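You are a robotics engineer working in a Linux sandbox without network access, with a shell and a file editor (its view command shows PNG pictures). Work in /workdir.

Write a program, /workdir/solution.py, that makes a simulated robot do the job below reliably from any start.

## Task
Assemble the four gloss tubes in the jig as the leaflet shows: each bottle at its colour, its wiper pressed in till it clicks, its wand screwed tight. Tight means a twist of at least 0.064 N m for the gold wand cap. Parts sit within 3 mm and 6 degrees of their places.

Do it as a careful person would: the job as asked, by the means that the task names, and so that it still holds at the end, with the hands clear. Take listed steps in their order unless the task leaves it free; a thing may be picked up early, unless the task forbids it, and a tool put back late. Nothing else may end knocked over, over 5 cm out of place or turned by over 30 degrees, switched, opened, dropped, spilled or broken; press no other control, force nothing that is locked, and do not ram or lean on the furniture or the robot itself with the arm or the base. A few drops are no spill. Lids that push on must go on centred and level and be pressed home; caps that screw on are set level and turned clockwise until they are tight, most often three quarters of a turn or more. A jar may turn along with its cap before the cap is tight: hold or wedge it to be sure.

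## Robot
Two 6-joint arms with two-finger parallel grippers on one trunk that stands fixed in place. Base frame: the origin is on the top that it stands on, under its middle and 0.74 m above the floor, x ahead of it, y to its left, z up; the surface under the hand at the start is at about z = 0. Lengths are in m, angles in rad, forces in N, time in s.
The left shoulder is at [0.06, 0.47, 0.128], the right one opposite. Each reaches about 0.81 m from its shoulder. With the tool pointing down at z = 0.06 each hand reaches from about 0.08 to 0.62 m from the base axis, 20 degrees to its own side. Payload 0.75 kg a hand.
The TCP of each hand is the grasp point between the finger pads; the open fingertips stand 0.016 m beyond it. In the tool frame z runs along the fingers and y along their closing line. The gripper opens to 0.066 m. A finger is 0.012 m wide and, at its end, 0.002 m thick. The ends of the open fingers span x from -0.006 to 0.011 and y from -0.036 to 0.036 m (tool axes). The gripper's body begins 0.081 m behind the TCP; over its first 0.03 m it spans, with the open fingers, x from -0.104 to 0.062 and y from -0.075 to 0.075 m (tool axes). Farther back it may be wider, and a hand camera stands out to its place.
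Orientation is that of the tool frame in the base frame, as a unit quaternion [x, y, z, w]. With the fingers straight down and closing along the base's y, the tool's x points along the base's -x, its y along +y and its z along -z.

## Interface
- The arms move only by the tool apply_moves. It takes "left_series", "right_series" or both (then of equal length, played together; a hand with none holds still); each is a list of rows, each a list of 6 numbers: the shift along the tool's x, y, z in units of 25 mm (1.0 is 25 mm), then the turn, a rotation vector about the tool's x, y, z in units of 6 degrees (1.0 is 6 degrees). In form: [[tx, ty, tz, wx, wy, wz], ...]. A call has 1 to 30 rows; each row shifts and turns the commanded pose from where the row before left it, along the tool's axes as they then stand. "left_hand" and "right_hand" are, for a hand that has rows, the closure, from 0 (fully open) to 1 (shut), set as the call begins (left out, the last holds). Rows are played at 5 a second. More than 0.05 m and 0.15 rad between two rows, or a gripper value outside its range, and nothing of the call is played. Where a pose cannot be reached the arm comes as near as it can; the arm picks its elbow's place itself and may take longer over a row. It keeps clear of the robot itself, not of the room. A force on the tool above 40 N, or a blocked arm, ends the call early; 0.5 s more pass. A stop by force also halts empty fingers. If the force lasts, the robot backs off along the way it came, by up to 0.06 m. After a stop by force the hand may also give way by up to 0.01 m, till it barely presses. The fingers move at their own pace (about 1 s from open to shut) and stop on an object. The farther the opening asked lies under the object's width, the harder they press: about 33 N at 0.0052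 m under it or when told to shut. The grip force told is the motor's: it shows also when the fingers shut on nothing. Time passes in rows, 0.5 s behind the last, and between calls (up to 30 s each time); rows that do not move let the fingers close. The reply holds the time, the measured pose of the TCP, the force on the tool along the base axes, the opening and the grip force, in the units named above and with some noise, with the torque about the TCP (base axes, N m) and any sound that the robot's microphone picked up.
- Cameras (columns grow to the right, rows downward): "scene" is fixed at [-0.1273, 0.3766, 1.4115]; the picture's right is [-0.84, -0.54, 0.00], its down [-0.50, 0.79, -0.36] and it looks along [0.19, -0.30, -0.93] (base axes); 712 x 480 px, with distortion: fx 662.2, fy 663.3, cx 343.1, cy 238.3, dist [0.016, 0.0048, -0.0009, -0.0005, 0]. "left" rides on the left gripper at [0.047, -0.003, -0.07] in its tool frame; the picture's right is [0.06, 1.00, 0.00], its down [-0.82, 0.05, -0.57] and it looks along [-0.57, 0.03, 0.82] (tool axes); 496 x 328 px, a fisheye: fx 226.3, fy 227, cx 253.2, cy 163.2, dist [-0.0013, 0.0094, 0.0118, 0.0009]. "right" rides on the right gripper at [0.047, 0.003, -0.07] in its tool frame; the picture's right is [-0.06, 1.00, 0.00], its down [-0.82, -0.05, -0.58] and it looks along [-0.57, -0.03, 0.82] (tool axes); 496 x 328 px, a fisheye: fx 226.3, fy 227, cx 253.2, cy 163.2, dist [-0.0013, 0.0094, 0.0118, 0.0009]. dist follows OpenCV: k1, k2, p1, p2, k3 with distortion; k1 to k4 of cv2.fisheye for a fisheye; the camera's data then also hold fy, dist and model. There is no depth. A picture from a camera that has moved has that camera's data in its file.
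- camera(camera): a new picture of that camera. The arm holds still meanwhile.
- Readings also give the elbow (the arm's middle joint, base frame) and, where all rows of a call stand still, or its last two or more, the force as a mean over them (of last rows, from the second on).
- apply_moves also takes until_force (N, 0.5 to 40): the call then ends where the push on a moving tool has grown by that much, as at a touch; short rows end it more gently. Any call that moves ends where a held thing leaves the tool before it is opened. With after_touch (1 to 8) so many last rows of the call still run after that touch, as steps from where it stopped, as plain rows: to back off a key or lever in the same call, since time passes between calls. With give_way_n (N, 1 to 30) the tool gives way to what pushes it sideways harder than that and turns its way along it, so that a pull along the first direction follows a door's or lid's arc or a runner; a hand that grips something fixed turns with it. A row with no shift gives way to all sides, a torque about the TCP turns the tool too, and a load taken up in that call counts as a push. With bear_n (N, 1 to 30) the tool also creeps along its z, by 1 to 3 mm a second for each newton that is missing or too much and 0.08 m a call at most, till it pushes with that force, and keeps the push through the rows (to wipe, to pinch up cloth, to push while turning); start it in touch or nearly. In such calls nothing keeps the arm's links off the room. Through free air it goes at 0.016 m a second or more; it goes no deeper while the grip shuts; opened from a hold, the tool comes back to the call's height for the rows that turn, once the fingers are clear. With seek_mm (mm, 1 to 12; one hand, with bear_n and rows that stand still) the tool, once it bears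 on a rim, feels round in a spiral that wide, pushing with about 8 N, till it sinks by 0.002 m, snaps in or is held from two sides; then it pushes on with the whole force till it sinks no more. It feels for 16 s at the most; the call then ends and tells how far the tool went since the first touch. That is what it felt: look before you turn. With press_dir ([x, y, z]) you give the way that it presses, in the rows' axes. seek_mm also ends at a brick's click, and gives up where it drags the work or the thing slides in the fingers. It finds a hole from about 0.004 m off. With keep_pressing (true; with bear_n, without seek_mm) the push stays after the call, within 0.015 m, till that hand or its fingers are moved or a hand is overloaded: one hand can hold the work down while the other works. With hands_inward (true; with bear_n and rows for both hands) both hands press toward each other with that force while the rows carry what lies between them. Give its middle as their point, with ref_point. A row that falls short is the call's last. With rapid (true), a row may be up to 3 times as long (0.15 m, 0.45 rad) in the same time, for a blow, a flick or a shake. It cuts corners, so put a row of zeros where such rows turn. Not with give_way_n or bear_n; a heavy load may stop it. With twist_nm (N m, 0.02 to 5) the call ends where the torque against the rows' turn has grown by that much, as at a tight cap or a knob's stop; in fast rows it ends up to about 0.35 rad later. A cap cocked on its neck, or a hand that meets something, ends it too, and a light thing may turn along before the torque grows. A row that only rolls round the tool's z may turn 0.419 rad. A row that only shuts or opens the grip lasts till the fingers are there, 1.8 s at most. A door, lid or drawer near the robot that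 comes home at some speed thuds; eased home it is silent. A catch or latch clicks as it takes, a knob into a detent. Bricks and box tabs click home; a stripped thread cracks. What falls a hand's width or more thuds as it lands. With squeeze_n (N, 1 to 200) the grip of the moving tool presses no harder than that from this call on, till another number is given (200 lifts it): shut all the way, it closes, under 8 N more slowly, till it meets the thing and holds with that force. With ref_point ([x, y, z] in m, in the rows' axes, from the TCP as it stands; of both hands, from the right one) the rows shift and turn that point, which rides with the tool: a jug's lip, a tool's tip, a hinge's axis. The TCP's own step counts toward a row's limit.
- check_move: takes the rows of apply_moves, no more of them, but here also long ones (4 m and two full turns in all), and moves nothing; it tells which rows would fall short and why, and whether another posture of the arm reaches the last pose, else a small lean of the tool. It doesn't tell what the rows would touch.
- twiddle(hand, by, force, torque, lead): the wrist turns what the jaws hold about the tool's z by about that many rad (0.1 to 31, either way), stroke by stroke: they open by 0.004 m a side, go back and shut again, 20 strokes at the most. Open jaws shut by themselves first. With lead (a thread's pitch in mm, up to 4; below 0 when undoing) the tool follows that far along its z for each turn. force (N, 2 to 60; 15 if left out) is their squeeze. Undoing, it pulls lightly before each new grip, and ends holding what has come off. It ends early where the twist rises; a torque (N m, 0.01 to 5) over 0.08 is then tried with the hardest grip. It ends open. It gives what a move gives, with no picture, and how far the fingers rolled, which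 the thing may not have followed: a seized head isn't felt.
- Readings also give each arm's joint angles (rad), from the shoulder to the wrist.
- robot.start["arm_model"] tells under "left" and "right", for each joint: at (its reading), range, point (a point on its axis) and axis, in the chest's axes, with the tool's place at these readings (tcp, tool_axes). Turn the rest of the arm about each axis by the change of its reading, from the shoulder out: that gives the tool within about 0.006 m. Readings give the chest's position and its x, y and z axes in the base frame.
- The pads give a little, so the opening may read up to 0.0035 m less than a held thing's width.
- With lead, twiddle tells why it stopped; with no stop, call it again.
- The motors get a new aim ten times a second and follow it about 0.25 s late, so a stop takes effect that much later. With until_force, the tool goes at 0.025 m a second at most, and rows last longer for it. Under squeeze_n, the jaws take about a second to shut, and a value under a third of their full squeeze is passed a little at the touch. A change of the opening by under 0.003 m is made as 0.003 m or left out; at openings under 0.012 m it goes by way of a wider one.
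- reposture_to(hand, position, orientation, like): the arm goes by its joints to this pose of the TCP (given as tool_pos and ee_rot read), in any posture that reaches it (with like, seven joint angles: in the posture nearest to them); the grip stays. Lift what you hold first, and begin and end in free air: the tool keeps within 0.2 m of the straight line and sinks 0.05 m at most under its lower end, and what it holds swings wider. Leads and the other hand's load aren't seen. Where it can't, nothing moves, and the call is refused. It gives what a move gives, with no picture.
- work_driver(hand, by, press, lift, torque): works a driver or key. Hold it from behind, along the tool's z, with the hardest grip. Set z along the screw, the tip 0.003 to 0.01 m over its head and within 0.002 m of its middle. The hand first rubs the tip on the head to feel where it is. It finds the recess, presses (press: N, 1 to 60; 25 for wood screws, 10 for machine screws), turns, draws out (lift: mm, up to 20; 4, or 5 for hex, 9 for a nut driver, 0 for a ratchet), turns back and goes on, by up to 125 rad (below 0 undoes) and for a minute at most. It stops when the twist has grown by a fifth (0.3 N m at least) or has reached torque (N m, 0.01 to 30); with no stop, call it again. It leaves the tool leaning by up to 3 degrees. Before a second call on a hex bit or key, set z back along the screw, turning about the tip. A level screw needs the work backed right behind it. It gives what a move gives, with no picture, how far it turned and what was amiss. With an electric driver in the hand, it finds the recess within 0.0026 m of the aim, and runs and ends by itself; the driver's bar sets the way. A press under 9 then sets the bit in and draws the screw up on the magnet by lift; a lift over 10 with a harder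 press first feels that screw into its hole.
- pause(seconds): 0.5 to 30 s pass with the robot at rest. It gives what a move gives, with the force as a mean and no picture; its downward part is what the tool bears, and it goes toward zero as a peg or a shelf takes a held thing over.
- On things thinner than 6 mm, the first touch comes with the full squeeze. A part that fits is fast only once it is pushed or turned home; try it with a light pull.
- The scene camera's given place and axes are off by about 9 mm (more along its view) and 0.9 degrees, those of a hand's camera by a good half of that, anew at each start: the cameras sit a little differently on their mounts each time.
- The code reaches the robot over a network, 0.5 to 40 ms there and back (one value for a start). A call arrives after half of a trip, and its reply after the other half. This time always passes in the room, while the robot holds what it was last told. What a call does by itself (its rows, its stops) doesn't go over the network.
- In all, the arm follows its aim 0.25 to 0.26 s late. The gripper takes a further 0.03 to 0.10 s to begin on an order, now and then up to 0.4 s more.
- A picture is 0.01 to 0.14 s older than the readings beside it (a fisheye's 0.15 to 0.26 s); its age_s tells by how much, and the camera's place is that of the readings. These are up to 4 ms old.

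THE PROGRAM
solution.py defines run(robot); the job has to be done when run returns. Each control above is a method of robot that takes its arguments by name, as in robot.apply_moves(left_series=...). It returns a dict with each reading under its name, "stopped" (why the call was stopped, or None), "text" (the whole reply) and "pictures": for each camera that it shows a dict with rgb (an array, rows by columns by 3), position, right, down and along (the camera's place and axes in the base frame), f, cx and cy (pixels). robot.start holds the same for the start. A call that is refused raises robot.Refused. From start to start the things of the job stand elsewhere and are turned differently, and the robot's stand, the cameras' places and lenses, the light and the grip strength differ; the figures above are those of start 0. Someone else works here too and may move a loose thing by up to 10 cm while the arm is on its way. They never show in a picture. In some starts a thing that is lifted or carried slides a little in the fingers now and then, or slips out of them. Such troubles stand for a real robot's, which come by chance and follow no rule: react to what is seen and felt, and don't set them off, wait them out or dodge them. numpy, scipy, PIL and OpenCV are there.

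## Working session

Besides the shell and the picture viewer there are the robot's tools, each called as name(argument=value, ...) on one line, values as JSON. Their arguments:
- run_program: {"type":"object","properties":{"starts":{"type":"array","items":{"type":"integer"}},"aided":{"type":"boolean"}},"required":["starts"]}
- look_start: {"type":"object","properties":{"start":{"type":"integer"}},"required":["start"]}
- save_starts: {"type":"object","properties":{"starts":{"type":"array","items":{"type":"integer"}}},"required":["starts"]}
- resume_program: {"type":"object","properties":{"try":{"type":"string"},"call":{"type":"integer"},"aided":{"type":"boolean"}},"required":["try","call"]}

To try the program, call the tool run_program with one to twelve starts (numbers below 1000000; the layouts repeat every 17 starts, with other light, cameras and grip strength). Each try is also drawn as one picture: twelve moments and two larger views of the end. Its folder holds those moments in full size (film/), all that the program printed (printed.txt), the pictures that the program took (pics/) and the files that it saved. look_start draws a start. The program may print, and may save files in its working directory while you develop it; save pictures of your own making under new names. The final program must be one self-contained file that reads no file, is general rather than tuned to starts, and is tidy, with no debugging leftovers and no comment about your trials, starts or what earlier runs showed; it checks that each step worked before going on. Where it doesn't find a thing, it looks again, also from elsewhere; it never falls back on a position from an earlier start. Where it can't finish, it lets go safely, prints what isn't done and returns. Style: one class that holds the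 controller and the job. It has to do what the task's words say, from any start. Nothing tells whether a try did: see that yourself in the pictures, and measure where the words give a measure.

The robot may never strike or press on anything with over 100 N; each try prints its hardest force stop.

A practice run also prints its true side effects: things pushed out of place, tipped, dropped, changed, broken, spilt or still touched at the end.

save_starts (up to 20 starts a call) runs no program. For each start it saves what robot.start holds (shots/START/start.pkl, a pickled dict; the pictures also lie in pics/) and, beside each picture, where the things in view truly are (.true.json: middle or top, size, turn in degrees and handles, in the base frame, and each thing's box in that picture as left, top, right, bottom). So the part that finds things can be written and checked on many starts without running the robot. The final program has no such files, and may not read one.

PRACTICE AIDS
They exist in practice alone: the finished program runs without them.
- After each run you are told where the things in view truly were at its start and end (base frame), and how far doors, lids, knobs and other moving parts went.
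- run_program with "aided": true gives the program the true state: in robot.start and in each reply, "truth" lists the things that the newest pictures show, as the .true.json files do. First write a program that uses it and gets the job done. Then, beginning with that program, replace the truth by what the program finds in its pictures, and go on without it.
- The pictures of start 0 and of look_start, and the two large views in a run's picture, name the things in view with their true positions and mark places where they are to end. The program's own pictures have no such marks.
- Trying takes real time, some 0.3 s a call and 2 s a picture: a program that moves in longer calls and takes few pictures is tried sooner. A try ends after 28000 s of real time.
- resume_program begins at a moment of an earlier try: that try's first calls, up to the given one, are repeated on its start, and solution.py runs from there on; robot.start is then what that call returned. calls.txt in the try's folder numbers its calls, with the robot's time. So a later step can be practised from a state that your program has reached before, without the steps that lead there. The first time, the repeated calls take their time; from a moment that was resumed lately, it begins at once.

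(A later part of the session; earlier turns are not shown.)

run_program(starts=[60,61,62,63,64,65,66,67,68,69], aided=true)

```text
start 60: the program ran to its end; ended at 1326 s after 972 calls; force stops 0; side effects: none; picture: runs/018_start60/film.png
truly, at the start (base frame, m): capping jig middle [0.168, 0.073, 0.017], turned -90.0 degrees; pink gloss bottle middle [0.22, 0.28, 0.043], turned -90.0 degrees; red gloss bottle middle [-0.038, 0.302, 0.037], turned 1.0 degrees; orange gloss bottle middle [0.053, 0.178, 0.037], turned -14.0 degrees; purple gloss bottle middle [0.22, 0.344, 0.043], turned -90.0 degrees; neck wiper middle [0.182, -0.149, 0.014], turned 81.0 degrees; gold wand cap middle [0.163, -0.257, 0.019], turned 144.0 degrees; neck wiper middle [0.087, -0.291, 0.006], turned 141.0 degrees; gold wand cap middle [0.284, -0.312, 0.011], turned -129.0 degrees; neck wiper middle [0.119, -0.333, 0.006], turned -160.0 degrees; gold wand cap middle [0.294, -0.1, 0.011], turned -28.0 degrees; neck wiper middle [0.019, -0.282, 0.006], turned -144.0 degrees; gold wand cap middle [0.317, -0.194, 0.011], turned 74.0 degrees; gloss tube leaflet middle [0.418, 0.077, 0.133], turned -86.0 degrees; black hose plug middle [0.321, -0.407, 0.007], turned 0.0 degrees; black hose plug middle [0.365, -0.407, 0.007], turned 0.0 degrees
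truly, at the end (base frame, m): capping jig middle [0.168, 0.073, 0.017], turned -90.0 degrees; pink gloss bottle middle [0.176, 0.16, 0.047], turned -91.0 degrees; red gloss bottle middle [0.176, 0.102, 0.047], turned 89.0 degrees; orange gloss bottle middle [0.176, 0.044, 0.047], turned 0.0 degrees; purple gloss bottle middle [0.176, -0.014, 0.047], turned -91.0 degrees; gold wand cap middle [0.176, 0.16, 0.061], turned -174.0 degrees; gold wand cap middle [0.176, 0.102, 0.061], turned 67.0 degrees; gold wand cap middle [0.176, -0.014, 0.061], turned 69.0 degrees; gold wand cap middle [0.176, 0.044, 0.061], turned 66.0 degrees; black hose plug middle [0.321, -0.407, 0.007], turned 0.0 degrees; bottle board middle [0.188, 0.312, 0.008], turned -90.0 degrees; blue air hose middle [0.343, 0.44, 0.004]; black air hose middle [0.343, -0.295, 0.004]; black hose plug middle [0.365, -0.407, 0.007], turned 0.0 degrees; wand rack middle [0.176, -0.2, 0.034], turned -88.0 degrees; black hose plug middle [0.406, -0.407, 0.007], turned 0.0 degrees
Setback: the wand is not where it was
The purple tube is finished.
The orange tube is finished.
The red tube is finished.
The pink tube is finished.

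start 61: the program ran to its end; ended at 1301 s after 1077 calls; force stops 0; side effects: none; picture: runs/018_start61/film.png
truly, at the start (base frame, m): capping jig middle [0.318, 0.023, 0.017], turned -90.0 degrees; pink gloss bottle middle [0.445, 0.148, 0.037], turned -85.0 degrees; red gloss bottle middle [0.306, 0.294, 0.043], turned -90.0 degrees; orange gloss bottle middle [0.306, 0.23, 0.043], turned -90.0 degrees; purple gloss bottle middle [0.37, 0.294, 0.043], turned -90.0 degrees; neck wiper middle [0.235, -0.181, 0.006], turned 16.0 degrees; gold wand cap middle [0.341, -0.142, 0.011], turned -33.0 degrees; neck wiper middle [0.191, -0.357, 0.006], turned -24.0 degrees; gold wand cap middle [0.445, -0.219, 0.01], turned 177.0 degrees; neck wiper middle [0.21, -0.225, 0.006], turned -49.0 degrees; gold wand cap middle [0.463, -0.304, 0.011], turned 79.0 degrees; neck wiper middle [0.205, -0.32, 0.006], turned 56.0 degrees; gold wand cap middle [0.427, -0.111, 0.01], turned 100.0 degrees; wand rack middle [0.338, -0.248, 0.034], turned -90.0 degrees; bottle board middle [0.338, 0.262, 0.008], turned -90.0 degrees; gloss tube leaflet middle [0.588, 0.063, 0.133], turned -90.0 degrees
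truly, at the end (base frame, m): capping jig middle [0.318, 0.023, 0.017], turned -90.0 degrees; pink gloss bottle middle [0.326, 0.11, 0.047], turned -91.0 degrees; red gloss bottle middle [0.326, 0.052, 0.047], turned 180.0 degrees; orange gloss bottle middle [0.326, -0.006, 0.047], turned -91.0 degrees; purple gloss bottle middle [0.326, -0.064, 0.047], turned 179.0 degrees; gold wand cap middle [0.326, 0.11, 0.061], turned -127.0 degrees; gold wand cap middle [0.326, 0.052, 0.061], turned -158.0 degrees; gold wand cap middle [0.326, -0.064, 0.061], turned 66.0 degrees; gold wand cap middle [0.326, -0.006, 0.061], turned -151.0 degrees; bottle board middle [0.337, 0.262, 0.008], turned -90.0 degrees; wand rack middle [0.338, -0.248, 0.034], turned -90.0 degrees; blue air hose middle [0.493, 0.391, 0.004]; black hose plug middle [0.471, -0.457, 0.007], turned 0.0 degrees; black air hose middle [0.493, -0.345, 0.004]; blue hose plug middle [0.471, 0.502, 0.007], turned 180.0 degrees; black hose plug middle [0.515, -0.457, 0.007], turned 0.0 degrees
Setback: the purple bottle doesn't go in
Setback: the wand is not where it was
The purple tube is finished.
The orange tube is finished.
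The red tube is finished.
The pink tube is finished.

start 62: the program ran to its end; ended at 1139 s after 922 calls; force stops 0; side effects: none; picture: runs/018_start62/film.png
truly, at the start (base frame, m): capping jig middle [0.168, 0.073, 0.017], turned -90.0 degrees; pink gloss bottle middle [0.223, 0.282, 0.043], turned -87.0 degrees; red gloss bottle middle [-0.055, 0.32, 0.037], turned -115.0 degrees; orange gloss bottle middle [0.069, 0.208, 0.037], turned 131.0 degrees; purple gloss bottle middle [0.219, 0.345, 0.043], turned -87.0 degrees; neck wiper middle [0.07, -0.051, 0.006], turned 44.0 degrees; gold wand cap middle [0.111, 0.175, 0.01], turned 47.0 degrees; neck wiper middle [0.153, -0.172, 0.014], turned -90.0 degrees; gold wand cap middle [0.34, -0.248, 0.011], turned 28.0 degrees; neck wiper middle [0.068, -0.185, 0.006], turned 71.0 degrees; gold wand cap middle [0.087, -0.11, 0.01], turned -12.0 degrees; neck wiper middle [0.064, -0.294, 0.006], turned -155.0 degrees; gold wand cap middle [0.214, -0.352, 0.01], turned -4.0 degrees; gloss tube leaflet middle [0.431, 0.089, 0.133], turned -85.0 degrees; wand rack middle [0.188, -0.198, 0.034], turned -90.0 degrees; black air hose middle [0.343, -0.295, 0.004]
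truly, at the end (base frame, m): capping jig middle [0.168, 0.073, 0.017], turned -90.0 degrees; pink gloss bottle middle [0.176, 0.16, 0.047], turned -90.0 degrees; red gloss bottle middle [0.176, 0.102, 0.047], turned -90.0 degrees; orange gloss bottle middle [0.176, 0.044, 0.047], turned 179.0 degrees; purple gloss bottle middle [0.176, -0.014, 0.047], turned -91.0 degrees; gold wand cap middle [0.176, -0.014, 0.061], turned 43.0 degrees; gold wand cap middle [0.176, 0.044, 0.061], turned -154.0 degrees; gold wand cap middle [0.176, 0.16, 0.061], turned 178.0 degrees; gold wand cap middle [0.176, 0.102, 0.061], turned -47.0 degrees; bottle board middle [0.189, 0.312, 0.008], turned -86.0 degrees; black hose plug middle [0.321, -0.407, 0.007], turned 0.0 degrees; blue air hose middle [0.343, 0.44, 0.004]; black air hose middle [0.343, -0.295, 0.004]; black hose plug middle [0.365, -0.407, 0.007], turned 0.0 degrees; wand rack middle [0.188, -0.198, 0.034], turned -90.0 degrees; black hose plug middle [0.406, -0.407, 0.007], turned 0.0 degrees
The purple tube is finished.
The orange tube is finished.
The red tube is finished.
The pink tube is finished.

start 63: the program ran to its end; ended at 1218 s after 986 calls; force stops 0; side effects: none; picture: runs/018_start63/film.png
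truly, at the start (base frame, m): capping jig middle [0.268, 0.023, 0.017], turned -90.0 degrees; pink gloss bottle middle [0.347, 0.118, 0.037], turned 178.0 degrees; red gloss bottle middle [0.256, 0.294, 0.043], turned -90.0 degrees; orange gloss bottle middle [0.145, 0.072, 0.037], turned 76.0 degrees; purple gloss bottle middle [0.32, 0.294, 0.043], turned -90.0 degrees; neck wiper middle [0.278, -0.201, 0.014], turned 88.0 degrees; gold wand cap middle [0.274, -0.116, 0.011], turned 99.0 degrees; neck wiper middle [0.236, -0.258, 0.014], turned 33.0 degrees; gold wand cap middle [0.356, -0.315, 0.011], turned -6.0 degrees; neck wiper middle [0.18, -0.279, 0.006], turned -133.0 degrees; gold wand cap middle [0.352, -0.379, 0.01], turned 18.0 degrees; neck wiper middle [0.264, -0.338, 0.014], turned 77.0 degrees; gold wand cap middle [0.182, -0.161, 0.01], turned -128.0 degrees; gloss tube leaflet middle [0.527, 0.003, 0.133], turned -105.0 degrees; wand rack middle [0.288, -0.248, 0.034], turned -90.0 degrees; black air hose middle [0.443, -0.345, 0.004]
truly, at the end (base frame, m): capping jig middle [0.268, 0.023, 0.017], turned -90.0 degrees; pink gloss bottle middle [0.276, 0.11, 0.047], turned 179.0 degrees; red gloss bottle middle [0.276, 0.052, 0.047], turned -90.0 degrees; orange gloss bottle middle [0.276, -0.006, 0.047], turned 89.0 degrees; purple gloss bottle middle [0.276, -0.064, 0.047], turned 179.0 degrees; gold wand cap middle [0.276, 0.052, 0.061], turned 95.0 degrees; gold wand cap middle [0.276, 0.11, 0.061], turned -113.0 degrees; gold wand cap middle [0.276, -0.006, 0.061], turned -133.0 degrees; gold wand cap middle [0.276, -0.064, 0.061], turned 77.0 degrees; wand rack middle [0.288, -0.248, 0.034], turned -90.0 degrees; bottle board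 middle [0.287, 0.262, 0.008], turned -90.0 degrees; black air hose middle [0.443, -0.345, 0.004]; black hose plug middle [0.421, -0.457, 0.007], turned 0.0 degrees; blue air hose middle [0.443, 0.39, 0.004]; blue hose plug middle [0.421, 0.502, 0.007], turned 180.0 degrees; black hose plug middle [0.465, -0.457, 0.007], turned 0.0 degrees
The purple tube is finished.
The orange tube is finished.
The red tube is finished.
The pink tube is finished.

start 64: the program ran to its end; ended at 1313 s after 1027 calls; force stops 0; side effects: none; picture: runs/018_start64/film.png
truly, at the start (base frame, m): capping jig middle [0.218, 0.023, 0.017], turned -90.0 degrees; pink gloss bottle middle [0.308, 0.246, 0.043], turned -54.0 degrees; red gloss bottle middle [0.01, 0.299, 0.037], turned -157.0 degrees; orange gloss bottle middle [0.07, 0.191, 0.037], turned -175.0 degrees; purple gloss bottle middle [0.271, 0.298, 0.043], turned -54.0 degrees; neck wiper middle [0.041, -0.155, 0.006], turned -134.0 degrees; gold wand cap middle [0.308, -0.265, 0.01], turned 99.0 degrees; neck wiper middle [0.123, -0.278, 0.006], turned -175.0 degrees; gold wand cap middle [0.281, -0.026, 0.01], turned -118.0 degrees; neck wiper middle [0.08, -0.325, 0.006], turned -18.0 degrees; gold wand cap middle [0.288, -0.409, 0.011], turned -88.0 degrees; neck wiper middle [0.144, -0.33, 0.006], turned 175.0 degrees; gold wand cap middle [0.193, -0.119, 0.011], turned 101.0 degrees; gloss tube leaflet middle [0.483, 0.042, 0.133], turned -91.0 degrees; wand rack middle [0.238, -0.248, 0.034], turned -90.0 degrees; bottle board middle [0.264, 0.253, 0.008], turned -54.0 degrees
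truly, at the end (base frame, m): capping jig middle [0.218, 0.023, 0.017], turned -90.0 degrees; pink gloss bottle middle [0.226, 0.11, 0.047], turned -91.0 degrees; red gloss bottle middle [0.226, 0.052, 0.047], turned 180.0 degrees; orange gloss bottle middle [0.226, -0.006, 0.047], turned 179.0 degrees; purple gloss bottle middle [0.226, -0.064, 0.047], turned -91.0 degrees; gold wand cap middle [0.226, 0.11, 0.061], turned 66.0 degrees; gold wand cap middle [0.226, -0.064, 0.061], turned 59.0 degrees; gold wand cap middle [0.226, -0.006, 0.061], turned -130.0 degrees; gold wand cap middle [0.226, 0.052, 0.061], turned -73.0 degrees; wand rack middle [0.238, -0.248, 0.034], turned -90.0 degrees; bottle board middle [0.262, 0.254, 0.008], turned -53.0 degrees; blue air hose middle [0.393, 0.391, 0.004]; black air hose middle [0.393, -0.345, 0.004]; black hose plug middle [0.371, -0.457, 0.007], turned 0.0 degrees; blue hose plug middle [0.371, 0.502, 0.007], turned 180.0 degrees; black hose plug middle [0.415, -0.457, 0.007], turned 0.0 degrees
Setback: the wiper is not where it was
The purple tube is finished.
The orange tube is finished.
The red tube is finished.
The pink tube is finished.

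start 65: the program ran to its end; ended at 1163 s after 908 calls; force stops 0; side effects: none; picture: runs/018_start65/film.png
truly, at the start (base frame, m): capping jig middle [0.218, 0.073, 0.017], turned -90.0 degrees; pink gloss bottle middle [0.331, 0.206, 0.037], turned 47.0 degrees; red gloss bottle middle [0.195, 0.358, 0.043], turned -92.0 degrees; orange gloss bottle middle [0.193, 0.294, 0.043], turned -92.0 degrees; purple gloss bottle middle [0.259, 0.356, 0.043], turned -92.0 degrees; neck wiper middle [0.037, -0.095, 0.006], turned -30.0 degrees; gold wand cap middle [0.323, -0.155, 0.01], turned -117.0 degrees; neck wiper middle [0.029, -0.239, 0.006], turned 150.0 degrees; gold wand cap middle [0.381, -0.209, 0.011], turned -108.0 degrees; neck wiper middle [0.19, -0.184, 0.014], turned -54.0 degrees; gold wand cap middle [0.306, 0.003, 0.01], turned -100.0 degrees; neck wiper middle [0.13, -0.33, 0.006], turned -61.0 degrees; gold wand cap middle [0.249, -0.134, 0.018], turned -90.0 degrees; wand rack middle [0.238, -0.198, 0.034], turned -90.0 degrees; gloss tube leaflet middle [0.496, 0.055, 0.133], turned -85.0 degrees; bottle board middle [0.226, 0.325, 0.008], turned -92.0 degrees
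truly, at the end (base frame, m): capping jig middle [0.218, 0.073, 0.017], turned -90.0 degrees; pink gloss bottle middle [0.226, 0.16, 0.047], turned -1.0 degrees; red gloss bottle middle [0.226, 0.102, 0.047], turned -91.0 degrees; orange gloss bottle middle [0.226, 0.044, 0.047], turned -91.0 degrees; purple gloss bottle middle [0.226, -0.014, 0.047], turned -91.0 degrees; gold wand cap middle [0.226, 0.044, 0.061], turned -45.0 degrees; gold wand cap middle [0.226, 0.102, 0.061], turned 157.0 degrees; gold wand cap middle [0.226, -0.014, 0.061], turned 44.0 degrees; gold wand cap middle [0.226, 0.16, 0.061], turned -147.0 degrees; bottle board middle [0.226, 0.326, 0.008], turned -92.0 degrees; black hose plug middle [0.371, -0.407, 0.007], turned 0.0 degrees; wand rack middle [0.238, -0.198, 0.034], turned -90.0 degrees; blue air hose middle [0.393, 0.441, 0.004]; black air hose middle [0.393, -0.295, 0.004]; black hose plug middle [0.415, -0.407, 0.007], turned 0.0 degrees; black hose plug middle [0.456, -0.407, 0.007], turned 0.0 degrees
The purple tube is finished.
The orange tube is finished.
The red tube is finished.
The pink tube is finished.

start 66: the program ran to its end; ended at 1158 s after 932 calls; force stops 0; side effects: none; picture: runs/018_start66/film.png
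truly, at the start (base frame, m): capping jig middle [0.218, 0.023, 0.017], turned -90.0 degrees; pink gloss bottle middle [0.319, 0.191, 0.037], turned -113.0 degrees; red gloss bottle middle [0.184, 0.297, 0.043], turned -83.0 degrees; orange gloss bottle middle [0.191, 0.234, 0.043], turned -83.0 degrees; purple gloss bottle middle [0.247, 0.305, 0.043], turned -83.0 degrees; neck wiper middle [0.146, -0.174, 0.006], turned -155.0 degrees; gold wand cap middle [0.304, 0.05, 0.01], turned 83.0 degrees; neck wiper middle [0.208, -0.205, 0.014], turned -134.0 degrees; gold wand cap middle [0.248, -0.164, 0.018], turned 72.0 degrees; neck wiper middle [0.111, -0.216, 0.006], turned -161.0 degrees; gold wand cap middle [0.231, -0.352, 0.011], turned -129.0 degrees; gold wand cap middle [0.311, -0.336, 0.011], turned 150.0 degrees; gloss tube leaflet middle [0.494, 0.037, 0.133], turned -87.0 degrees; wand rack middle [0.238, -0.248, 0.034], turned -90.0 degrees; black air hose middle [0.393, -0.345, 0.004]; black air hose middle [0.478, -0.345, 0.004]
truly, at the end (base frame, m): capping jig middle [0.218, 0.023, 0.017], turned -90.0 degrees; pink gloss bottle middle [0.226, 0.11, 0.047], turned -90.0 degrees; red gloss bottle middle [0.226, 0.052, 0.047], turned -90.0 degrees; orange gloss bottle middle [0.226, -0.006, 0.047], turned -91.0 degrees; purple gloss bottle middle [0.226, -0.064, 0.047], turned 179.0 degrees; gold wand cap middle [0.226, -0.006, 0.061], turned -24.0 degrees; gold wand cap middle [0.226, 0.11, 0.061], turned 158.0 degrees; gold wand cap middle [0.226, -0.064, 0.061], turned -149.0 degrees; gold wand cap middle [0.226, 0.052, 0.061], turned -55.0 degrees; wand rack middle [0.239, -0.247, 0.034], turned -91.0 degrees; bottle board middle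 [0.22, 0.271, 0.008], turned -83.0 degrees; blue air hose middle [0.393, 0.39, 0.004]; black air hose middle [0.393, -0.345, 0.004]; black hose plug middle [0.371, -0.457, 0.007], turned 0.0 degrees; blue hose plug middle [0.371, 0.502, 0.007], turned 180.0 degrees; black hose plug middle [0.415, -0.457, 0.007], turned 0.0 degrees
The purple tube is finished.
The orange tube is finished.
The red tube is finished.
The pink tube is finished.

start 67: the program ran to its end; ended at 1335 s after 1062 calls; force stops 0; side effects: none; picture: runs/018_start67/film.png
truly, at the start (base frame, m): capping jig middle [0.268, 0.073, 0.017], turned -90.0 degrees; pink gloss bottle middle [0.364, 0.163, 0.037], turned 87.0 degrees; red gloss bottle middle [0.159, 0.359, 0.037], turned 19.0 degrees; orange gloss bottle middle [0.119, 0.154, 0.037], turned -103.0 degrees; purple gloss bottle middle [0.322, 0.348, 0.043], turned -93.0 degrees; neck wiper middle [0.26, -0.145, 0.014], turned -109.0 degrees; gold wand cap middle [0.228, -0.115, 0.015], turned 169.0 degrees; neck wiper middle [0.123, -0.289, 0.006], turned -116.0 degrees; gold wand cap middle [0.27, -0.07, 0.01], turned 173.0 degrees; neck wiper middle [0.182, -0.215, 0.006], turned -85.0 degrees; gold wand cap middle [0.36, 0.074, 0.01], turned -113.0 degrees; neck wiper middle [0.167, -0.274, 0.006], turned 77.0 degrees; gold wand cap middle [0.297, -0.32, 0.019], turned -167.0 degrees; gloss tube leaflet middle [0.528, 0.048, 0.133], turned -89.0 degrees; wand rack middle [0.288, -0.198, 0.034], turned -90.0 degrees; black air hose middle [0.443, -0.295, 0.004]
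truly, at the end (base frame, m): capping jig middle [0.268, 0.073, 0.017], turned -90.0 degrees; pink gloss bottle middle [0.276, 0.16, 0.047], turned 90.0 degrees; red gloss bottle middle [0.276, 0.102, 0.047], turned -91.0 degrees; orange gloss bottle middle [0.276, 0.044, 0.047], turned -91.0 degrees; purple gloss bottle middle [0.276, -0.014, 0.047], turned 179.0 degrees; gold wand cap middle [0.276, 0.044, 0.061], turned -92.0 degrees; gold wand cap middle [0.276, 0.16, 0.061], turned -156.0 degrees; gold wand cap middle [0.276, -0.014, 0.061], turned 149.0 degrees; gold wand cap middle [0.276, 0.102, 0.061], turned -175.0 degrees; bottle board middle [0.288, 0.319, 0.008], turned -92.0 degrees; wand rack middle [0.288, -0.198, 0.034], turned -90.0 degrees; black hose plug middle [0.421, -0.407, 0.007], turned 0.0 degrees; blue air hose middle [0.443, 0.441, 0.004]; black air hose middle [0.443, -0.295, 0.004]; black hose plug middle [0.465, -0.407, 0.007], turned 0.0 degrees; blue hose plug middle [0.421, 0.552, 0.007], turned 180.0 degrees
Setback: the wiper doesn't show straight in the red tube
Setback: the wiper doesn't show straight in the pink tube
The purple tube is finished.
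The orange tube is finished.
The red tube is finished.
The pink tube is finished.

start 68: the program ran to its end; ended at 1200 s after 947 calls; force stops 0; side effects: none; picture: runs/018_start68/film.png
truly, at the start (base frame, m): capping jig middle [0.318, 0.023, 0.017], turned -90.0 degrees; pink gloss bottle middle [0.382, 0.236, 0.043], turned -86.0 degrees; red gloss bottle middle [0.236, 0.378, 0.037], turned -124.0 degrees; orange gloss bottle middle [0.121, 0.184, 0.037], turned -49.0 degrees; purple gloss bottle middle [0.378, 0.3, 0.043], turned -86.0 degrees; neck wiper middle [0.232, -0.13, 0.006], turned -175.0 degrees; gold wand cap middle [0.453, 0.039, 0.011], turned -47.0 degrees; neck wiper middle [0.213, -0.211, 0.006], turned 19.0 degrees; gold wand cap middle [0.254, -0.407, 0.011], turned -107.0 degrees; neck wiper middle [0.13, -0.359, 0.006], turned 173.0 degrees; gold wand cap middle [0.438, -0.169, 0.011], turned -150.0 degrees; neck wiper middle [0.254, -0.297, 0.006], turned -138.0 degrees; gold wand cap middle [0.448, -0.388, 0.011], turned -138.0 degrees; gloss tube leaflet middle [0.584, 0.021, 0.133], turned -87.0 degrees; wand rack middle [0.338, -0.248, 0.034], turned -90.0 degrees; bottle board middle [0.348, 0.266, 0.008], turned -86.0 degrees
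truly, at the end (base frame, m): capping jig middle [0.318, 0.023, 0.017], turned -90.0 degrees; pink gloss bottle middle [0.326, 0.11, 0.047], turned -91.0 degrees; red gloss bottle middle [0.326, 0.052, 0.047], turned -91.0 degrees; orange gloss bottle middle [0.326, -0.006, 0.047], turned -1.0 degrees; purple gloss bottle middle [0.326, -0.064, 0.047], turned 180.0 degrees; gold wand cap middle [0.326, -0.064, 0.061], turned 171.0 degrees; gold wand cap middle [0.326, -0.006, 0.061], turned 154.0 degrees; gold wand cap middle [0.326, 0.11, 0.061], turned 174.0 degrees; gold wand cap middle [0.326, 0.052, 0.061], turned -175.0 degrees; wand rack middle [0.338, -0.248, 0.034], turned -90.0 degrees; bottle board middle [0.347, 0.266, 0.008], turned -86.0 degrees; blue air hose middle [0.493, 0.391, 0.004]; black air hose middle [0.493, -0.345, 0.004]; blue hose plug middle [0.471, 0.502, 0.007], turned 180.0 degrees; black hose plug middle [0.515, -0.457, 0.007], turned 0.0 degrees; black hose plug middle [0.556, -0.457, 0.007], turned 0.0 degrees
The purple tube is finished.
The orange tube is finished.
The red tube is finished.
The pink tube is finished.

start 69: the program ran to its end; ended at 1138 s after 934 calls; force stops 0; side effects: none; picture: runs/018_start69/film.png
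truly, at the start (base frame, m): capping jig middle [0.268, 0.073, 0.017], turned -90.0 degrees; pink gloss bottle middle [0.319, 0.282, 0.043], turned -95.0 degrees; red gloss bottle middle [0.16, 0.344, 0.037], turned 138.0 degrees; orange gloss bottle middle [0.131, 0.113, 0.037], turned 90.0 degrees; purple gloss bottle middle [0.324, 0.346, 0.043], turned -95.0 degrees; neck wiper middle [0.187, -0.089, 0.006], turned -141.0 degrees; gold wand cap middle [0.374, -0.282, 0.011], turned -143.0 degrees; neck wiper middle [0.158, -0.194, 0.006], turned -57.0 degrees; gold wand cap middle [0.35, -0.035, 0.011], turned -14.0 degrees; neck wiper middle [0.199, -0.238, 0.006], turned -110.0 degrees; gold wand cap middle [0.407, -0.266, 0.011], turned 67.0 degrees; neck wiper middle [0.212, -0.334, 0.006], turned -154.0 degrees; gold wand cap middle [0.377, -0.154, 0.01], turned 129.0 degrees; gloss tube leaflet middle [0.518, 0.072, 0.133], turned -90.0 degrees; wand rack middle [0.288, -0.198, 0.034], turned -90.0 degrees; black air hose middle [0.443, -0.295, 0.004]
truly, at the end (base frame, m): capping jig middle [0.268, 0.073, 0.017], turned -90.0 degrees; pink gloss bottle middle [0.276, 0.16, 0.047], turned -91.0 degrees; red gloss bottle middle [0.276, 0.102, 0.047], turned 179.0 degrees; orange gloss bottle middle [0.276, 0.044, 0.047], turned 89.0 degrees; purple gloss bottle middle [0.276, -0.014, 0.047], turned -180.0 degrees; gold wand cap middle [0.276, -0.014, 0.061], turned -64.0 degrees; gold wand cap middle [0.276, 0.044, 0.061], turned 168.0 degrees; gold wand cap middle [0.276, 0.16, 0.061], turned 22.0 degrees; gold wand cap middle [0.276, 0.102, 0.061], turned -148.0 degrees; bottle board middle [0.288, 0.318, 0.008], turned -94.0 degrees; wand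 rack middle [0.288, -0.198, 0.034], turned -90.0 degrees; black hose plug middle [0.421, -0.407, 0.007], turned 0.0 degrees; blue air hose middle [0.443, 0.44, 0.004]; black air hose middle [0.443, -0.295, 0.004]; black hose plug middle [0.465, -0.407, 0.007], turned 0.0 degrees; blue hose plug middle [0.421, 0.552, 0.007], turned 180.0 degrees
The purple tube is finished.
The orange tube is finished.
The red tube is finished.
The pink tube is finished.
```

```bash
cd /workdir; cat lg.sh; for s in 60 61 64 67; do echo == $s; grep -nE "!! advance" runs/018_start$s/dev.txt; done
```

```text
#!/bin/bash
# lg.sh run from to
awk -v a=$2 -v b=$3 '$1>=a && $1<=b' runs/$1/dev.txt | grep -v ' settle ' | awk '/ roll /{printf "%s(%s) ", $NF, $5; next}{print}' | sed -E 's/ +/ /g' | cut -c1-${4:-190}
== 60
296: 481  686  207    !! advance the wand is not where it was shares 
== 61
43: 173  236   87    !! advance the purple bottle doesn't go in shares 
329: 581  713  180    !! advance the wand is not where it was shares 
== 64
112: 260  335   93    !! advance the wiper is not where it was shares 
== 67
183: 340  427  115    !! advance the wiper doesn't show straight in the red tube shares 
211: 382  483  122    !! advance the wiper doesn't show straight in the pink tube shares 
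```

```bash
cd /workdir && ./lg.sh 018_start60 465 520; echo; ./lg.sh 018_start61 115 215 170
```

```text
 466 654 195 see_in_hand True wand slid [ 0.1 -0.1 -1.3] [-0. -0.6 0.3] | err [ 2.8 -0.2 0.9] tilt 91/91 w20.8 sh 0.89/120 last 0.87/119 n64
 471 661 195 push True [ 0.3 -0.7 -2.8] F [ 2.2 3.8 14.2]
 473 662 195 fingers 38 -> 37.8 
 474 664 195 fetch wand
 474 664 204 take wand@[260. 8. 11.] left a70 h16 o29 lean20 side-0 c3.3
 478 681 204 see_again wand True err [ 2.9 -0.3 0.1] tilt 90/90 sh 0.87/148 last 0.86/148 n9
 481 686 207 see_again wand False err [ 7.9 -96.3 0.1] tilt 90/90 sh 0.00/145 last 0.00/146 n9
 481 686 207 !! take the wand is not where it was shares 
 481 686 207 !! fetch the wand is not where it was shares 
 481 686 207 !! advance the wand is not where it was shares 
 481 686 207 recover
 482 688 207 advance orange
 494 702 212 take_stock missing [] hints [] sh 0.80/373 last 0.13/273 n6
 494 702 212 fetch wand
 494 702 221 take wand@[253. 104. 11.] left a70 h16 o38 lean20 side0 c3.5
 497 720 222 see_again wand True err [ 2.4 -1. -0.1] tilt 90/90 sh 0.90/148 last 0.89/148 n9
 498 725 225 fingers 29 -> 28.8 
 501 727 226 see_again wand True err [ 2.3 -1.2 -0.1] tilt 90/90 sh 0.86/146 last 0.86/146 n9
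 505 731 226 push True [-0.6 0.2 -0.8] F [ 1.4 -1.3 2.5]
 507 733 226 fingers 0 -> 20.8 
 511 743 229 see_in_hand True wand slid [ 0.2 0.1 -1.4] [0. 0.3 0.2] | err [ 3.1 0. -0.2] tilt 1/1 w20.8 sh 0.81/113 last 0.77/113 n64
 514 747 231 see_in_hand True wand slid [ 0.2 0.1 -1.4] [0. 0.3 0.2] | err [ 2.6 0.9 -0.4] tilt 0/1 w20.8 sh 0.64/100 last 0.33/55 n63
 514 747 233 see_tube orange err [ 2.5 0.1 -0.1] tilt 0/0 yaw 0.1 sh 0.73/221 last 0.63/121 n11
 517 753 235 see_in_hand True wand slid [ 0.2 0.1 -1.4] [0. 0.3 0.2] | err [ 3.1 0.6 -0. ] tilt 0/0 w20.8 sh 0.59/25 last 0.12/70 n63
 517 753 237 see_tube orange err [ 2.7 -0.1 -0.3] tilt 0/0 yaw 0.0 sh 0.66/171 last 0.55/109 n11
 517 753 237 lower left

 121 196 87 push True [-0.5 0.6 -3. ] F [-1.7 0.3 12. ]
 122 197 87 push True [-0.4 1. -8.8] F [-0.9 0.1 13.1]
 133 205 87 push True [ 0.6 -1.3 -5.6] F [-3.3 4.5 7.7]
 139 210 87 push True [-0.7 -1. -3.4] F [-1.2 4.1 9.3]
 140 211 87 push True [-0.6 -0.6 -9.2] F [-0.4 3.4 14.2]
 149 218 87 push True [-0.9 1.1 -4.5] F [ 3.5 -5.9 13.7]
 156 223 87 push True [ 0.7 1.1 -3.8] F [ 7. -13.9 3.7]
 161 227 87 push True [ 0.9 1.9 -6. ] F [ 7.1 -12.2 4.2]
 172 235 87 push True [ 0. 1.7 -4.5] F [ 3.1 -3.8 13.5]
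 173 236 87 !! advance the purple bottle doesn't go in shares 
 173 236 87 recover
 174 237 87 advance purple
 174 237 87 put_down left
 177 240 88 see_in_hand True purple slid [-1.6 0.1 3.4] [ 0.5 4.2 -0.5] | err [7.3 0.2 1.1] tilt 4/5 yaw 0.1 w23.2 sh 0.75/109 last 0.74/108 n64
 181 245 88 push True [-1.8 0.5 -2.6] F [ 1.4 -0.5 6.7]
 183 247 88 fingers 44 -> 44.1 
 197 265 89 take_stock missing [] hints [] sh 0.71/520 last 0.12/262 n6
 197 265 89 fetch purple
 197 265 90 take purple@[202. -61. 31.] right a0 h55 o44 lean0 side0 c0.3
 200 269 90 see_again purple True err [ 6.3 -0.1 -0.5] tilt 0/0 yaw 0.2 sh 0.54/92 last 0.25/117 n27
 201 271 90 fingers 34 -> 34.0 
 204 274 91 see_again purple True err [ 6.1 0.4 -0.6] tilt 0/0 yaw 0.4 sh 0.67/116 last 0.38/131 n27
 208 277 91 push True [ 1.4 0.3 -0.8] F [-0.2 1.3 2.4]
 211 280 91 fingers 0 -> 23.2 
 215 285 92 see_in_hand True purple slid [-1.6 -0.2 -0.2] [-0.7 0.1 0.7] | err [ 6.6 2.7 -1.9] tilt 1/1 yaw -0.3 w23.2 sh 0.80/110 last 0.75/110 n64
```

```bash
cd /workdir && ./lg.sh 018_start61 560 610 170; echo;  ./lg.sh 018_start64 245 285 170; echo; ./lg.sh 018_start67 310 400 170
```

```text
 564 687 170 push True [-1.3 -0.2 0.7] F [0.3 1.4 1.8]
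 565 688 170 push True [-0.8 -0.3 1.1] F [-0.2 1.3 2.2]
 566 689 170 push True [-0.5 -0.3 0.9] F [0.2 1.2 2.5]
 567 690 170 push True [-0.2 -0.1 1. ] F [0.2 0.7 2.1]
 568 691 170 push True [-0.1 -0.2 0.3] F [-0.6 1.5 2.6]
 569 692 170 push True [-0.3 -0.7 0. ] F [-0.5 1.2 2.6]
 571 694 170 fingers 38 -> 37.6 
 574 696 172 see_tube purple err [ 5.9 1.2 -0.4] tilt 0/0 yaw 0.3 sh 0.85/176 last 0.78/105 n11
 574 696 172 seated purple 4 True sh 0.85/80 last 0.85/80 n1
 574 696 172 advance orange
 574 696 172 fetch wand
 574 696 178 take wand@[ 479. -218. 11.] right a70 h16 o38 lean20 side0 c3.1
 577 709 179 see_again wand True err [6.4 2.7 0.1] tilt 88/88 sh 0.90/148 last 0.88/148 n9
 581 713 180 see_again wand False err [-63.6 -6.3 -0.9] tilt 88/90 sh 0.12/143 last 0.09/143 n9
 581 713 180 !! take the wand is not where it was shares 
 581 713 180 !! fetch the wand is not where it was shares 
 581 713 180 !! advance the wand is not where it was shares 
 581 713 180 recover
 582 715 180 advance orange
 594 730 184 take_stock missing [] hints [] sh 0.84/444 last 0.10/443 n15
 594 730 184 fetch wand
 594 730 190 take wand@[ 438. -136. 11.] right a61 h23 o29 lean32 side15 c5.0
 597 743 191 see_again wand True err [ 5.8 3.1 -0.1] tilt 89/88 sh 0.89/145 last 0.28/146 n9
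 598 745 192 fingers 36 -> 35.7 
 602 749 192 see_again wand True err [ 5.8 3.5 -0.2] tilt 89/88 sh 0.87/140 last 0.87/140 n9
 605 752 192 push True [-0.3 -1.1 -2.1] F [ 2.4 -1.3 6.3]
 609 755 192 fingers 0 -> 20.1 

 245 315 88 push True [ 0.1 0.4 -0.7] F [ 0.1 -1.4 2.4]
 246 316 88 push True [-0.2 0.8 -2. ] F [ 0.4 -0.5 11.3]
 248 318 88 fingers 44 -> 44.2 
 251 320 89 see_tube pink err [-1.3 -0.1 -0.3] tilt 0/0 yaw 0.2 sh 0.75/557 last 0.51/84 n11
 251 320 89 seated pink 1 True sh 0.51/83 last 0.51/83 n1
 251 320 89 advance purple
 251 320 89 fetch wiper
 251 320 92 take wiper@[ 41. -156. 6.] right a0 h12 o32 lean0 side0 c0.5
 255 330 92 see_again wiper True err [-0. -0.5 0.3] tilt 0/0 sh 0.92/54 last 0.92/54 n9
 260 335 93 see_again wiper False err [-64. -26.5 0.3] tilt 0/0 sh 0.00/60 last 0.00/62 n9
 260 335 93 !! take the wiper is not where it was shares 
 260 335 93 !! fetch the wiper is not where it was shares 
 260 335 93 !! advance the wiper is not where it was shares 
 260 335 93 recover
 261 337 93 advance purple
 273 360 100 take_stock missing [] hints [] sh 0.86/178 last 0.11/128 n153
 273 360 100 fetch wiper
 273 360 103 take wiper@[ 123. -279. 6.] right a0 h12 o32 lean0 side0 c0.6
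 276 368 103 see_again wiper True err [ 0.4 -0.7 0.2] tilt 0/0 sh 0.92/55 last 0.92/55 n9
 276 368 103 see_again wiper True err [ 0.1 -0.1 0.2] tilt 0/0 sh 0.91/53 last 0.91/53 n1
 279 372 104 see_again wiper True err [ 0.4 -0.2 -0.3] tilt 0/0 sh 0.69/60 last 0.68/60 n9
 281 373 104 push True [-0.6 -1.9 -2. ] F [0.7 0. 2.9]
 285 377 104 fingers 0 -> 13.9 

 312 400 111 push True [ 0.1 -0.3 -0.7] F [1.3 0.5 2.3]
 314 402 111 fingers 0 -> 14.6 
 318 409 112 see_in_hand True wiper slid [0.1 0. 0.5] [0. 0. 0.] | err [ 1.8 -0.3 -0.3] tilt 0/0 w14.6 
 318 409 113 see_tube red err [ 2. -0.9 -0.4] tilt 0/0 yaw 0.8 sh 0.76/185 last 0.37/7 n11
 324 415 113 see_in_hand True wiper slid [0.1 0. 0.5] [0. 0. 0.] | err [ 1.8 0.2 -0.7] tilt 0/1 w14.6 
 324 415 113 see_tube red err [ 2.2 -0.8 -0.5] tilt 0/0 yaw 0.8 sh 0.78/190 last 0.63/15 n11
 324 415 113 lower right
 334 423 113 push True [1.4 0.6 0.5] F [0.2 2.5 2.8]
 335 424 113 push True [-0. -0.6 -2.8] F [1.1 4.2 7.6]
 337 426 113 fingers 32 -> 31.6 
 340 427 114 see_tube red err [ 2.5 -0.3 -0.7] tilt 0/0 yaw 0.8 sh 0.73/284 last 0.63/94 n11
 340 427 115 see_wiper sh 0.77 err [1.8 0.9 3.2] tilt 20/0 sh 0.77/57 last 0.35/73 n49
 340 427 115 !! advance the wiper doesn't show straight in the red tube shares 
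 340 427 115 recover
 341 430 115 advance red
 345 438 116 see_tube red err [ 2.8 -0.4 -0.1] tilt 0/0 yaw 0.3 sh 0.68/475 last 0.37/102 n11
 345 438 116 see_wiper sh 0.88 err [ 2.9 -0.4 -0.5] tilt 1/0 sh 0.88/50 last 0.37/74 n49
 345 438 116 advance pink
 345 438 116 fetch wiper
 345 438 118 take wiper@[ 130. -291. 6.] right a30 h12 o32 lean30 side0 c2.0
 349 448 118 see_again wiper True err [ 6.4 -2.1 0.3] tilt 0/0 sh 0.85/48 last 0.34/48 n9
 353 452 119 see_again wiper True err [ 6.4 -2. -0.2] tilt 0/0 sh 0.58/48 last 0.55/48 n9
 355 454 119 push True [-0.7 -1.2 -0.6] F [1. 0.9 3.1]
 358 457 119 fingers 0 -> 14.6 
 362 466 119 see_in_hand True wiper slid [-0.6 0. -1.4] [0. 0. 0.] | err [ 1.5 -0.4 -0.4] tilt 0/1 w14.6 
 362 466 120 see_tube pink err [ 1.8 -0.6 -0.8] tilt 0/0 yaw 0.4 sh 0.78/75 last 0.38/9 n11
 367 471 120 see_in_hand True wiper slid [-0.6 0. -1.4] [0. 0. 0.] | err [ 2. -0. 0.1] tilt 1/2 w14.6 
 367 471 121 see_tube pink err [ 1.5 -0.3 -0.5] tilt 0/0 yaw 0.5 sh 0.90/73 last 0.76/16 n11
 367 471 121 lower right
 376 479 121 push True [ 0.9 -0.1 -2.5] F [ 1.4 7. -1.5]
 377 480 121 push True [-0.7 -2.3 -6.3] F [-1. -2.8 6.5]
 379 481 121 fingers 32 -> 31.6 
 382 483 122 see_tube pink err [ 1.5 -1.6 -0.4] tilt 0/0 yaw 0.6 sh 0.57/241 last 0.30/93 n11
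 382 483 122 see_wiper sh 0.70 err [ 1.6 -1. -2.6] tilt 37/47 sh 0.70/50 last 0.31/69 n49
 382 483 122 !! advance the wiper doesn't show straight in the pink tube shares 
 382 483 122 recover
 382 483 122 advance pink
 386 494 123 see_tube pink err [ 2.2 -0.3 -0.1] tilt 0/0 yaw 0.3 sh 0.63/472 last 0.21/102 n11
 386 494 124 see_wiper sh 0.64 err [2.3 0.4 0.4] tilt 50/47 sh 0.64/70 last 0.43/75 n49
 386 494 124 fetch wiper
 386 494 127 take wiper@[278. 159. 86.] left a30 h12 o25 lean20 side-2 c1.9
 389 504 127 see_again wiper True err [ 2.6 -0.3 0.5] tilt 49/47 sh 0.83/61 last 0.82/61 n9
 390 506 128 fingers 32 -> 31.6 
 394 510 128 see_again wiper True err [2.7 0. 0. ] tilt 49/47 sh 0.68/48 last 0.64/48 n9
 396 512 128 push True [ 1. -0. -0.3] F [ 0.6 -0.3 1.8]
 398 514 128 fingers 0 -> 14.6 
 399 516 128 put_down left
```

```bash
cd /workdir && awk '$1<=173' runs/018_start61/dev.txt | sed -E 's/ +/ /g' | cut -c1-230; grep -n "calibrate" runs/018_start6*/dev.txt | sed -E 's/ +/ /g' | cut -c1-260
```

```text
 0 0 0 prepare
 94 138 36 calibrate left off [ -9.1 6.1 -3.3 7.8 -14.1 22.3] mount [ 6.7 -0.6 -3.5] right off [ 5.8 3.2 -1.7 2.3 -45.5 -62.5] mount [ 4.3 2.3 -5. ] jig err [5.3 0.9 0. ] tilt 0/0 yaw 0.4 sh 0.97/180 last 0.89/156 n74
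 94 138 83 take_stock missing [] hints [] sh 0.92/334 last 0.62/639 n410
 94 138 83 advance purple
 94 138 83 fetch purple
 94 138 83 take purple@[374. 296. 37.] left a14 h55 o44 lean14 side0 c1.2
 97 171 84 see_again purple True err [ 3.7 1.8 -0.5] tilt 0/0 yaw 0.8 sh 0.58/116 last 0.34/110 n27
 99 174 84 settle [ 0.1 -0. 0.2 0.1 0.2 -0.1] 
 101 175 85 see_again purple True err [ 3.2 1.7 -0.9] tilt 0/0 yaw 0.5 sh 0.59/115 last 0.28/106 n27
 102 176 85 settle [-0.6 0.4 -0.6 0.1 0.4 -0.2] 
 103 178 85 push True [ 0.7 0.3 -0.6] F [ 1.3 -0.5 3.7]
 103 178 85 settle [ 0.7 0.3 -0.6 0.1 0.1 0.2] 
 105 179 85 fingers 0 -> 23.2 
 109 185 86 see_in_hand True purple slid [-1.7 0.1 3.6] [ 0.1 -0. -0.1] | err [6.7 1.5 0.6] tilt 1/1 yaw 0.2 w23.2 sh 0.75/109 last 0.75/109 n64
 109 185 86 see_tube purple err [5.6 1.1 0.4] tilt 0/0 yaw 0.2 sh 0.91/53 last 0.90/53 n10
 111 188 86 settle [-1.1 -0.8 -0.4 -0.2 0.6 -0.1] 
 113 189 86 see_in_hand True purple slid [-1.8 0.1 3.7] [ 0.1 0. -0.1] | err [6.7 0.8 0. ] tilt 1/1 yaw 0.4 w23.2 sh 0.73/109 last 0.73/109 n64
 113 189 87 see_tube purple err [5.7 1. 0.4] tilt 0/0 yaw 0.2 sh 0.90/57 last 0.90/57 n10
 113 189 87 lower left
 118 193 87 settle [-0.7 0.8 -0.8 0.4 -0.1 -0.4] 
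 120 195 87 settle [-0.3 -0.3 1.5 0.1 -0.1 0. ] 
 121 196 87 push True [-0.5 0.6 -3. ] F [-1.7 0.3 12. ]
 122 197 87 push True [-0.4 1. -8.8] F [-0.9 0.1 13.1]
 128 201 87 settle [-1. 0.7 1.3 -0.4 -0. 0. ] 
 132 204 87 settle [ 0.3 -0.4 -1.7 0.4 0.1 0.2] 
 133 205 87 push True [ 0.6 -1.3 -5.6] F [-3.3 4.5 7.7]
 136 207 87 settle [ 0.7 0.3 0.7 -0.2 -0.3 -0.1] 
 138 208 87 settle [-0.7 0.1 0.6 0.1 0.2 -0.1] 
 139 210 87 push True [-0.7 -1. -3.4] F [-1.2 4.1 9.3]
 140 211 87 push True [-0.6 -0.6 -9.2] F [-0.4 3.4 14.2]
 146 215 87 settle [ 1.1 0.4 -0.9 0.4 0.3 0.1] 
 148 217 87 settle [-0.9 -0.4 1.3 -0.2 0.5 -0. ] 
 149 218 87 push True [-0.9 1.1 -4.5] F [ 3.5 -5.9 13.7]
 154 221 87 settle [ 0.2 -0. -0.4 -0.2 0. -0.1] 
 155 222 87 settle [ 0.7 -0.3 1.7 -0.1 -0.4 -0.1] 
 156 223 87 push True [ 0.7 1.1 -3.8] F [ 7. -13.9 3.7]
 159 225 87 settle [-0.3 -0.4 0.6 0.1 0.3 -0. ] 
 160 226 87 settle [ 1. 0. 1.4 -0.2 -0.1 0. ] 
 161 227 87 push True [ 0.9 1.9 -6. ] F [ 7.1 -12.2 4.2]
 167 231 87 settle [-0.2 1.5 -2.3 0.5 -0.1 -0. ] 
 171 234 87 settle [ 1.1 -0.9 1.4 0.2 -0.3 0.3] 
 172 235 87 push True [ 0. 1.7 -4.5] F [ 3.1 -3.8 13.5]
 173 236 87 !! advance the purple bottle doesn't go in shares 
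 173 236 87 recover
runs/018_start60/dev.txt:2: 94 143 39 calibrate left off [ 0.7 -1.5 -1. 6.2 -16.4 -97.7] mount [-3.4 4.9 -1.2] right off [-26. -0.3 0.8 59.3 1.6 -37.9] mount [-3.8 -8.1 2.4] jig err [2.6 0.2 0. ] tilt 0/0 yaw -0.2 sh 0.97/140 last 0.93/158 n75
runs/018_start61/dev.txt:2: 94 138 36 calibrate left off [ -9.1 6.1 -3.3 7.8 -14.1 22.3] mount [ 6.7 -0.6 -3.5] right off [ 5.8 3.2 -1.7 2.3 -45.5 -62.5] mount [ 4.3 2.3 -5. ] jig err [5.3 0.9 0. ] tilt 0/0 yaw 0.4 sh 0.97/180 last 0.89/156 n74
runs/018_start62/dev.txt:2: 94 136 33 calibrate left off [-14. -2.5 7.3 29.9 -13.8 65.4] mount [-3.4 2.7 3.5] right off [ -7.7 -6.3 -0.9 30.8 -10.3 38.4] mount [-4. 3.6 6.2] jig err [2.9 0.3 0. ] tilt 0/0 yaw 0.1 sh 0.97/158 last 0.92/180 n74
runs/018_start63/dev.txt:2: 94 135 36 calibrate left off [-15.1 -2.2 2.6 24.6 27.2 41.2] mount [ 4.8 -3.7 -4.4] right off [ 6.5 -2.1 5.6 1.8 -13.4 -27.4] mount [-6.2 1.3 7.8] jig err [-2.4 1.1 0. ] tilt 0/0 yaw 0.5 sh 0.97/180 last 0.92/172 n75
runs/018_start64/dev.txt:2: 94 133 31 calibrate left off [-15.4 -9.9 9.4 35. 3.4 45.8] mount [ 1.9 -0.7 -0.4] right off [ 3.5 -0.6 1.6 -2.7 -2.4 -32.3] mount [-5.1 -0.4 7.6] jig err [-1. -0.3 0. ] tilt 0/0 yaw 0.3 sh 0.96/146 last 0.91/178 n74
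runs/018_start65/dev.txt:2: 94 135 32 calibrate left off [ -4.5 -5.6 2.2 -12.3 34.7 -18.8] mount [-7.1 -0.6 3.5] right off [ 43.9 11.2 -7.1 -98.3 -26.3 -55.1] mount [-5.6 -1.1 9. ] jig err [-4.1 0.2 0. ] tilt 0/0 yaw 0.7 sh 0.97/171 last 0.96/154 n73
runs/018_start66/dev.txt:2: 94 140 40 calibrate left off [ 35.3 13.2 -11.5 -68.1 -47.8 75.7] mount [ 7.5 -0.5 -7.3] right off [ 2.7 -0.2 -4. -33.8 1.3 -31.9] mount [-4.7 -1.8 2.9] jig err [ 4.7 -1.4 0. ] tilt 0/0 yaw -0.7 sh 0.97/180 last 0.92/180 n74
runs/018_start67/dev.txt:2: 94 136 35 calibrate left off [-17.2 -1.8 0.6 32. -3.3 50.3] mount [ 1.2 -0.6 4. ] right off [ 19.8 0.2 -0.1 -40. -39.5 -38.5] mount [-2.1 2.9 5.8] jig err [ 2.7 -0.3 0. ] tilt 0/0 yaw 0.5 sh 0.97/180 last 0.97/180 n75
runs/018_start68/dev.txt:2: 94 139 36 calibrate left off [ 8.8 1. -2.5 -10.4 -27.2 -64.1] mount [-1.6 -2.7 8.5] right off [-21.4 -4.6 9.7 43.7 -15.5 70.4] mount [-0.1 2.3 2. ] jig err [ 3.5 -0.5 0. ] tilt 0/0 yaw -0.3 sh 0.97/180 last 0.90/166 n74
runs/018_start69/dev.txt:2: 94 136 33 calibrate left off [-24.9 -11. 11.5 39.5 19.9 4.1] mount [-4.3 5. 7.7] right off [-11.7 -5.8 -3.9 55.4 6.9 16.8] mount [-4.7 2. 2.5] jig err [-1.7 1.7 0. ] tilt 0/0 yaw 0.6 sh 0.97/179 last 0.91/175 n75
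```

```bash
cd /workdir && cat rp.py; awk '$1>=358 && $1<=382' runs/018_start67/dev.txt | sed -E 's/ +/ /g' | cut -c1-230
```

```text
"offline: rebuild the job at a snapshot of a run"
import pickle,glob,numpy as np,cv2,util,copy
from PIL import Image
from core import *
from vz import draw
np.set_printoptions(precision=2,suppress=True,linewidth=200)
class Dummy:
    class Refused(Exception): pass
class Run:
    def __init__(s,name):
        s.dir=glob.glob('/workdir/runs/%s'%name)[0]; s.log=pickle.load(open(s.dir+'/log.pkl','rb')); s.snaps=pickle.load(open(s.dir+'/snaps.pkl','rb'))
        F=sorted((f for f in glob.glob(s.dir+'/pics/*.png') if '/000_' not in f),key=lambda f:int(f.split('/')[-1].split('_')[0])); C=[i for i,e in enumerate(s.log) if e[0]=='camera']
        assert len(F)==len(C),(len(F),len(C)); s.files=dict(zip(C,F))
    def rgb(s,call): return np.array(Image.open(s.files[call]).convert('RGB'))
    def view(s,job,v):
        v=Record(**vars(v)); v.lens={**v.lens,'rgb':s.rgb(v.lens['call'])}; job.develop(v); return v
    def truth(s,call): return s.log[call][2].get('truth')
    def job(s,st,views=False):
        r=Dummy(); r.start=s.log[0][2]; job=GlossTubeJob(r); st=copy.deepcopy(st); job.reading=st['reading']
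        th=lambda d:Record(**d,pieces=SHAPES[d['kind']])
        for h,a in st['arms'].items(): job.arms[h]=Record(**{**a,'held':th(a['held']) if a['held'] else None})
        job.things=[th(t) for t in st['things']]; job.jig=job.things[0]
        for c,k in st['stages'].items(): job.set_stage(c,k)
        job.fixtures=FIXTURES+(UNSEEN if st.get('unseen',not st.get('fixtures')) else [wall(st['fixtures']*1e3-150)] if st.get('fixtures') else []); job.clutter=st.get('clutter',job.clutter).astype(float); job.tries=st['tries']; job.hints=st['hints']
        job.views=[s.view(job,v) for v in st['views']] if views else []
        return job
    def at(s,call,name,views=False,k=0):
        c,n,st,args=[x for x in s.snaps if x[0]==call and x[1]==name][k]; job=s.job(st,views)
        return job,[s.view(job,a) if hasattr(a,'lens') else job.things[a[1]] if isinstance(a,tuple) and a and isinstance(a[0],str) else a for a in args]
    def calls(s,name): return [x[0] for x in s.snaps if x[1]==name]
def zoom(v,things,point,r=70,z=3):
    u=np.round(project(v,np.asarray(point,float))).astype(int).clip(0,[495,327]); im=np.pad(draw(v,things,z),((r*z,)*2,(r*z,)*2,(0,0))); return im[u[1]*z:(u[1]+2*r)*z,u[0]*z:(u[0]+2*r)*z]
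 358 457 119 fingers 0 -> 14.6 
 362 466 119 see_in_hand True wiper slid [-0.6 0. -1.4] [0. 0. 0.] | err [ 1.5 -0.4 -0.4] tilt 0/1 w14.6 
 362 466 120 see_tube pink err [ 1.8 -0.6 -0.8] tilt 0/0 yaw 0.4 sh 0.78/75 last 0.38/9 n11
 365 470 120 settle [0.3 0.3 0.1 0.2 0.6 0.1] 
 367 471 120 see_in_hand True wiper slid [-0.6 0. -1.4] [0. 0. 0.] | err [ 2. -0. 0.1] tilt 1/2 w14.6 
 367 471 121 see_tube pink err [ 1.5 -0.3 -0.5] tilt 0/0 yaw 0.5 sh 0.90/73 last 0.76/16 n11
 367 471 121 lower right
 372 476 121 settle [-0.1 -0.5 -0.6 0.4 0.2 0.2] 
 375 478 121 settle [0. 0.2 0.2 0.2 0.5 0.1] 
 376 479 121 push True [ 0.9 -0.1 -2.5] F [ 1.4 7. -1.5]
 377 480 121 push True [-0.7 -2.3 -6.3] F [-1. -2.8 6.5]
 379 481 121 fingers 32 -> 31.6 
 382 483 122 see_tube pink err [ 1.5 -1.6 -0.4] tilt 0/0 yaw 0.6 sh 0.57/241 last 0.30/93 n11
 382 483 122 see_wiper sh 0.70 err [ 1.6 -1. -2.6] tilt 37/47 sh 0.70/50 last 0.31/69 n49
 382 483 122 !! advance the wiper doesn't show straight in the pink tube shares 
 382 483 122 recover
 382 483 122 advance pink
```

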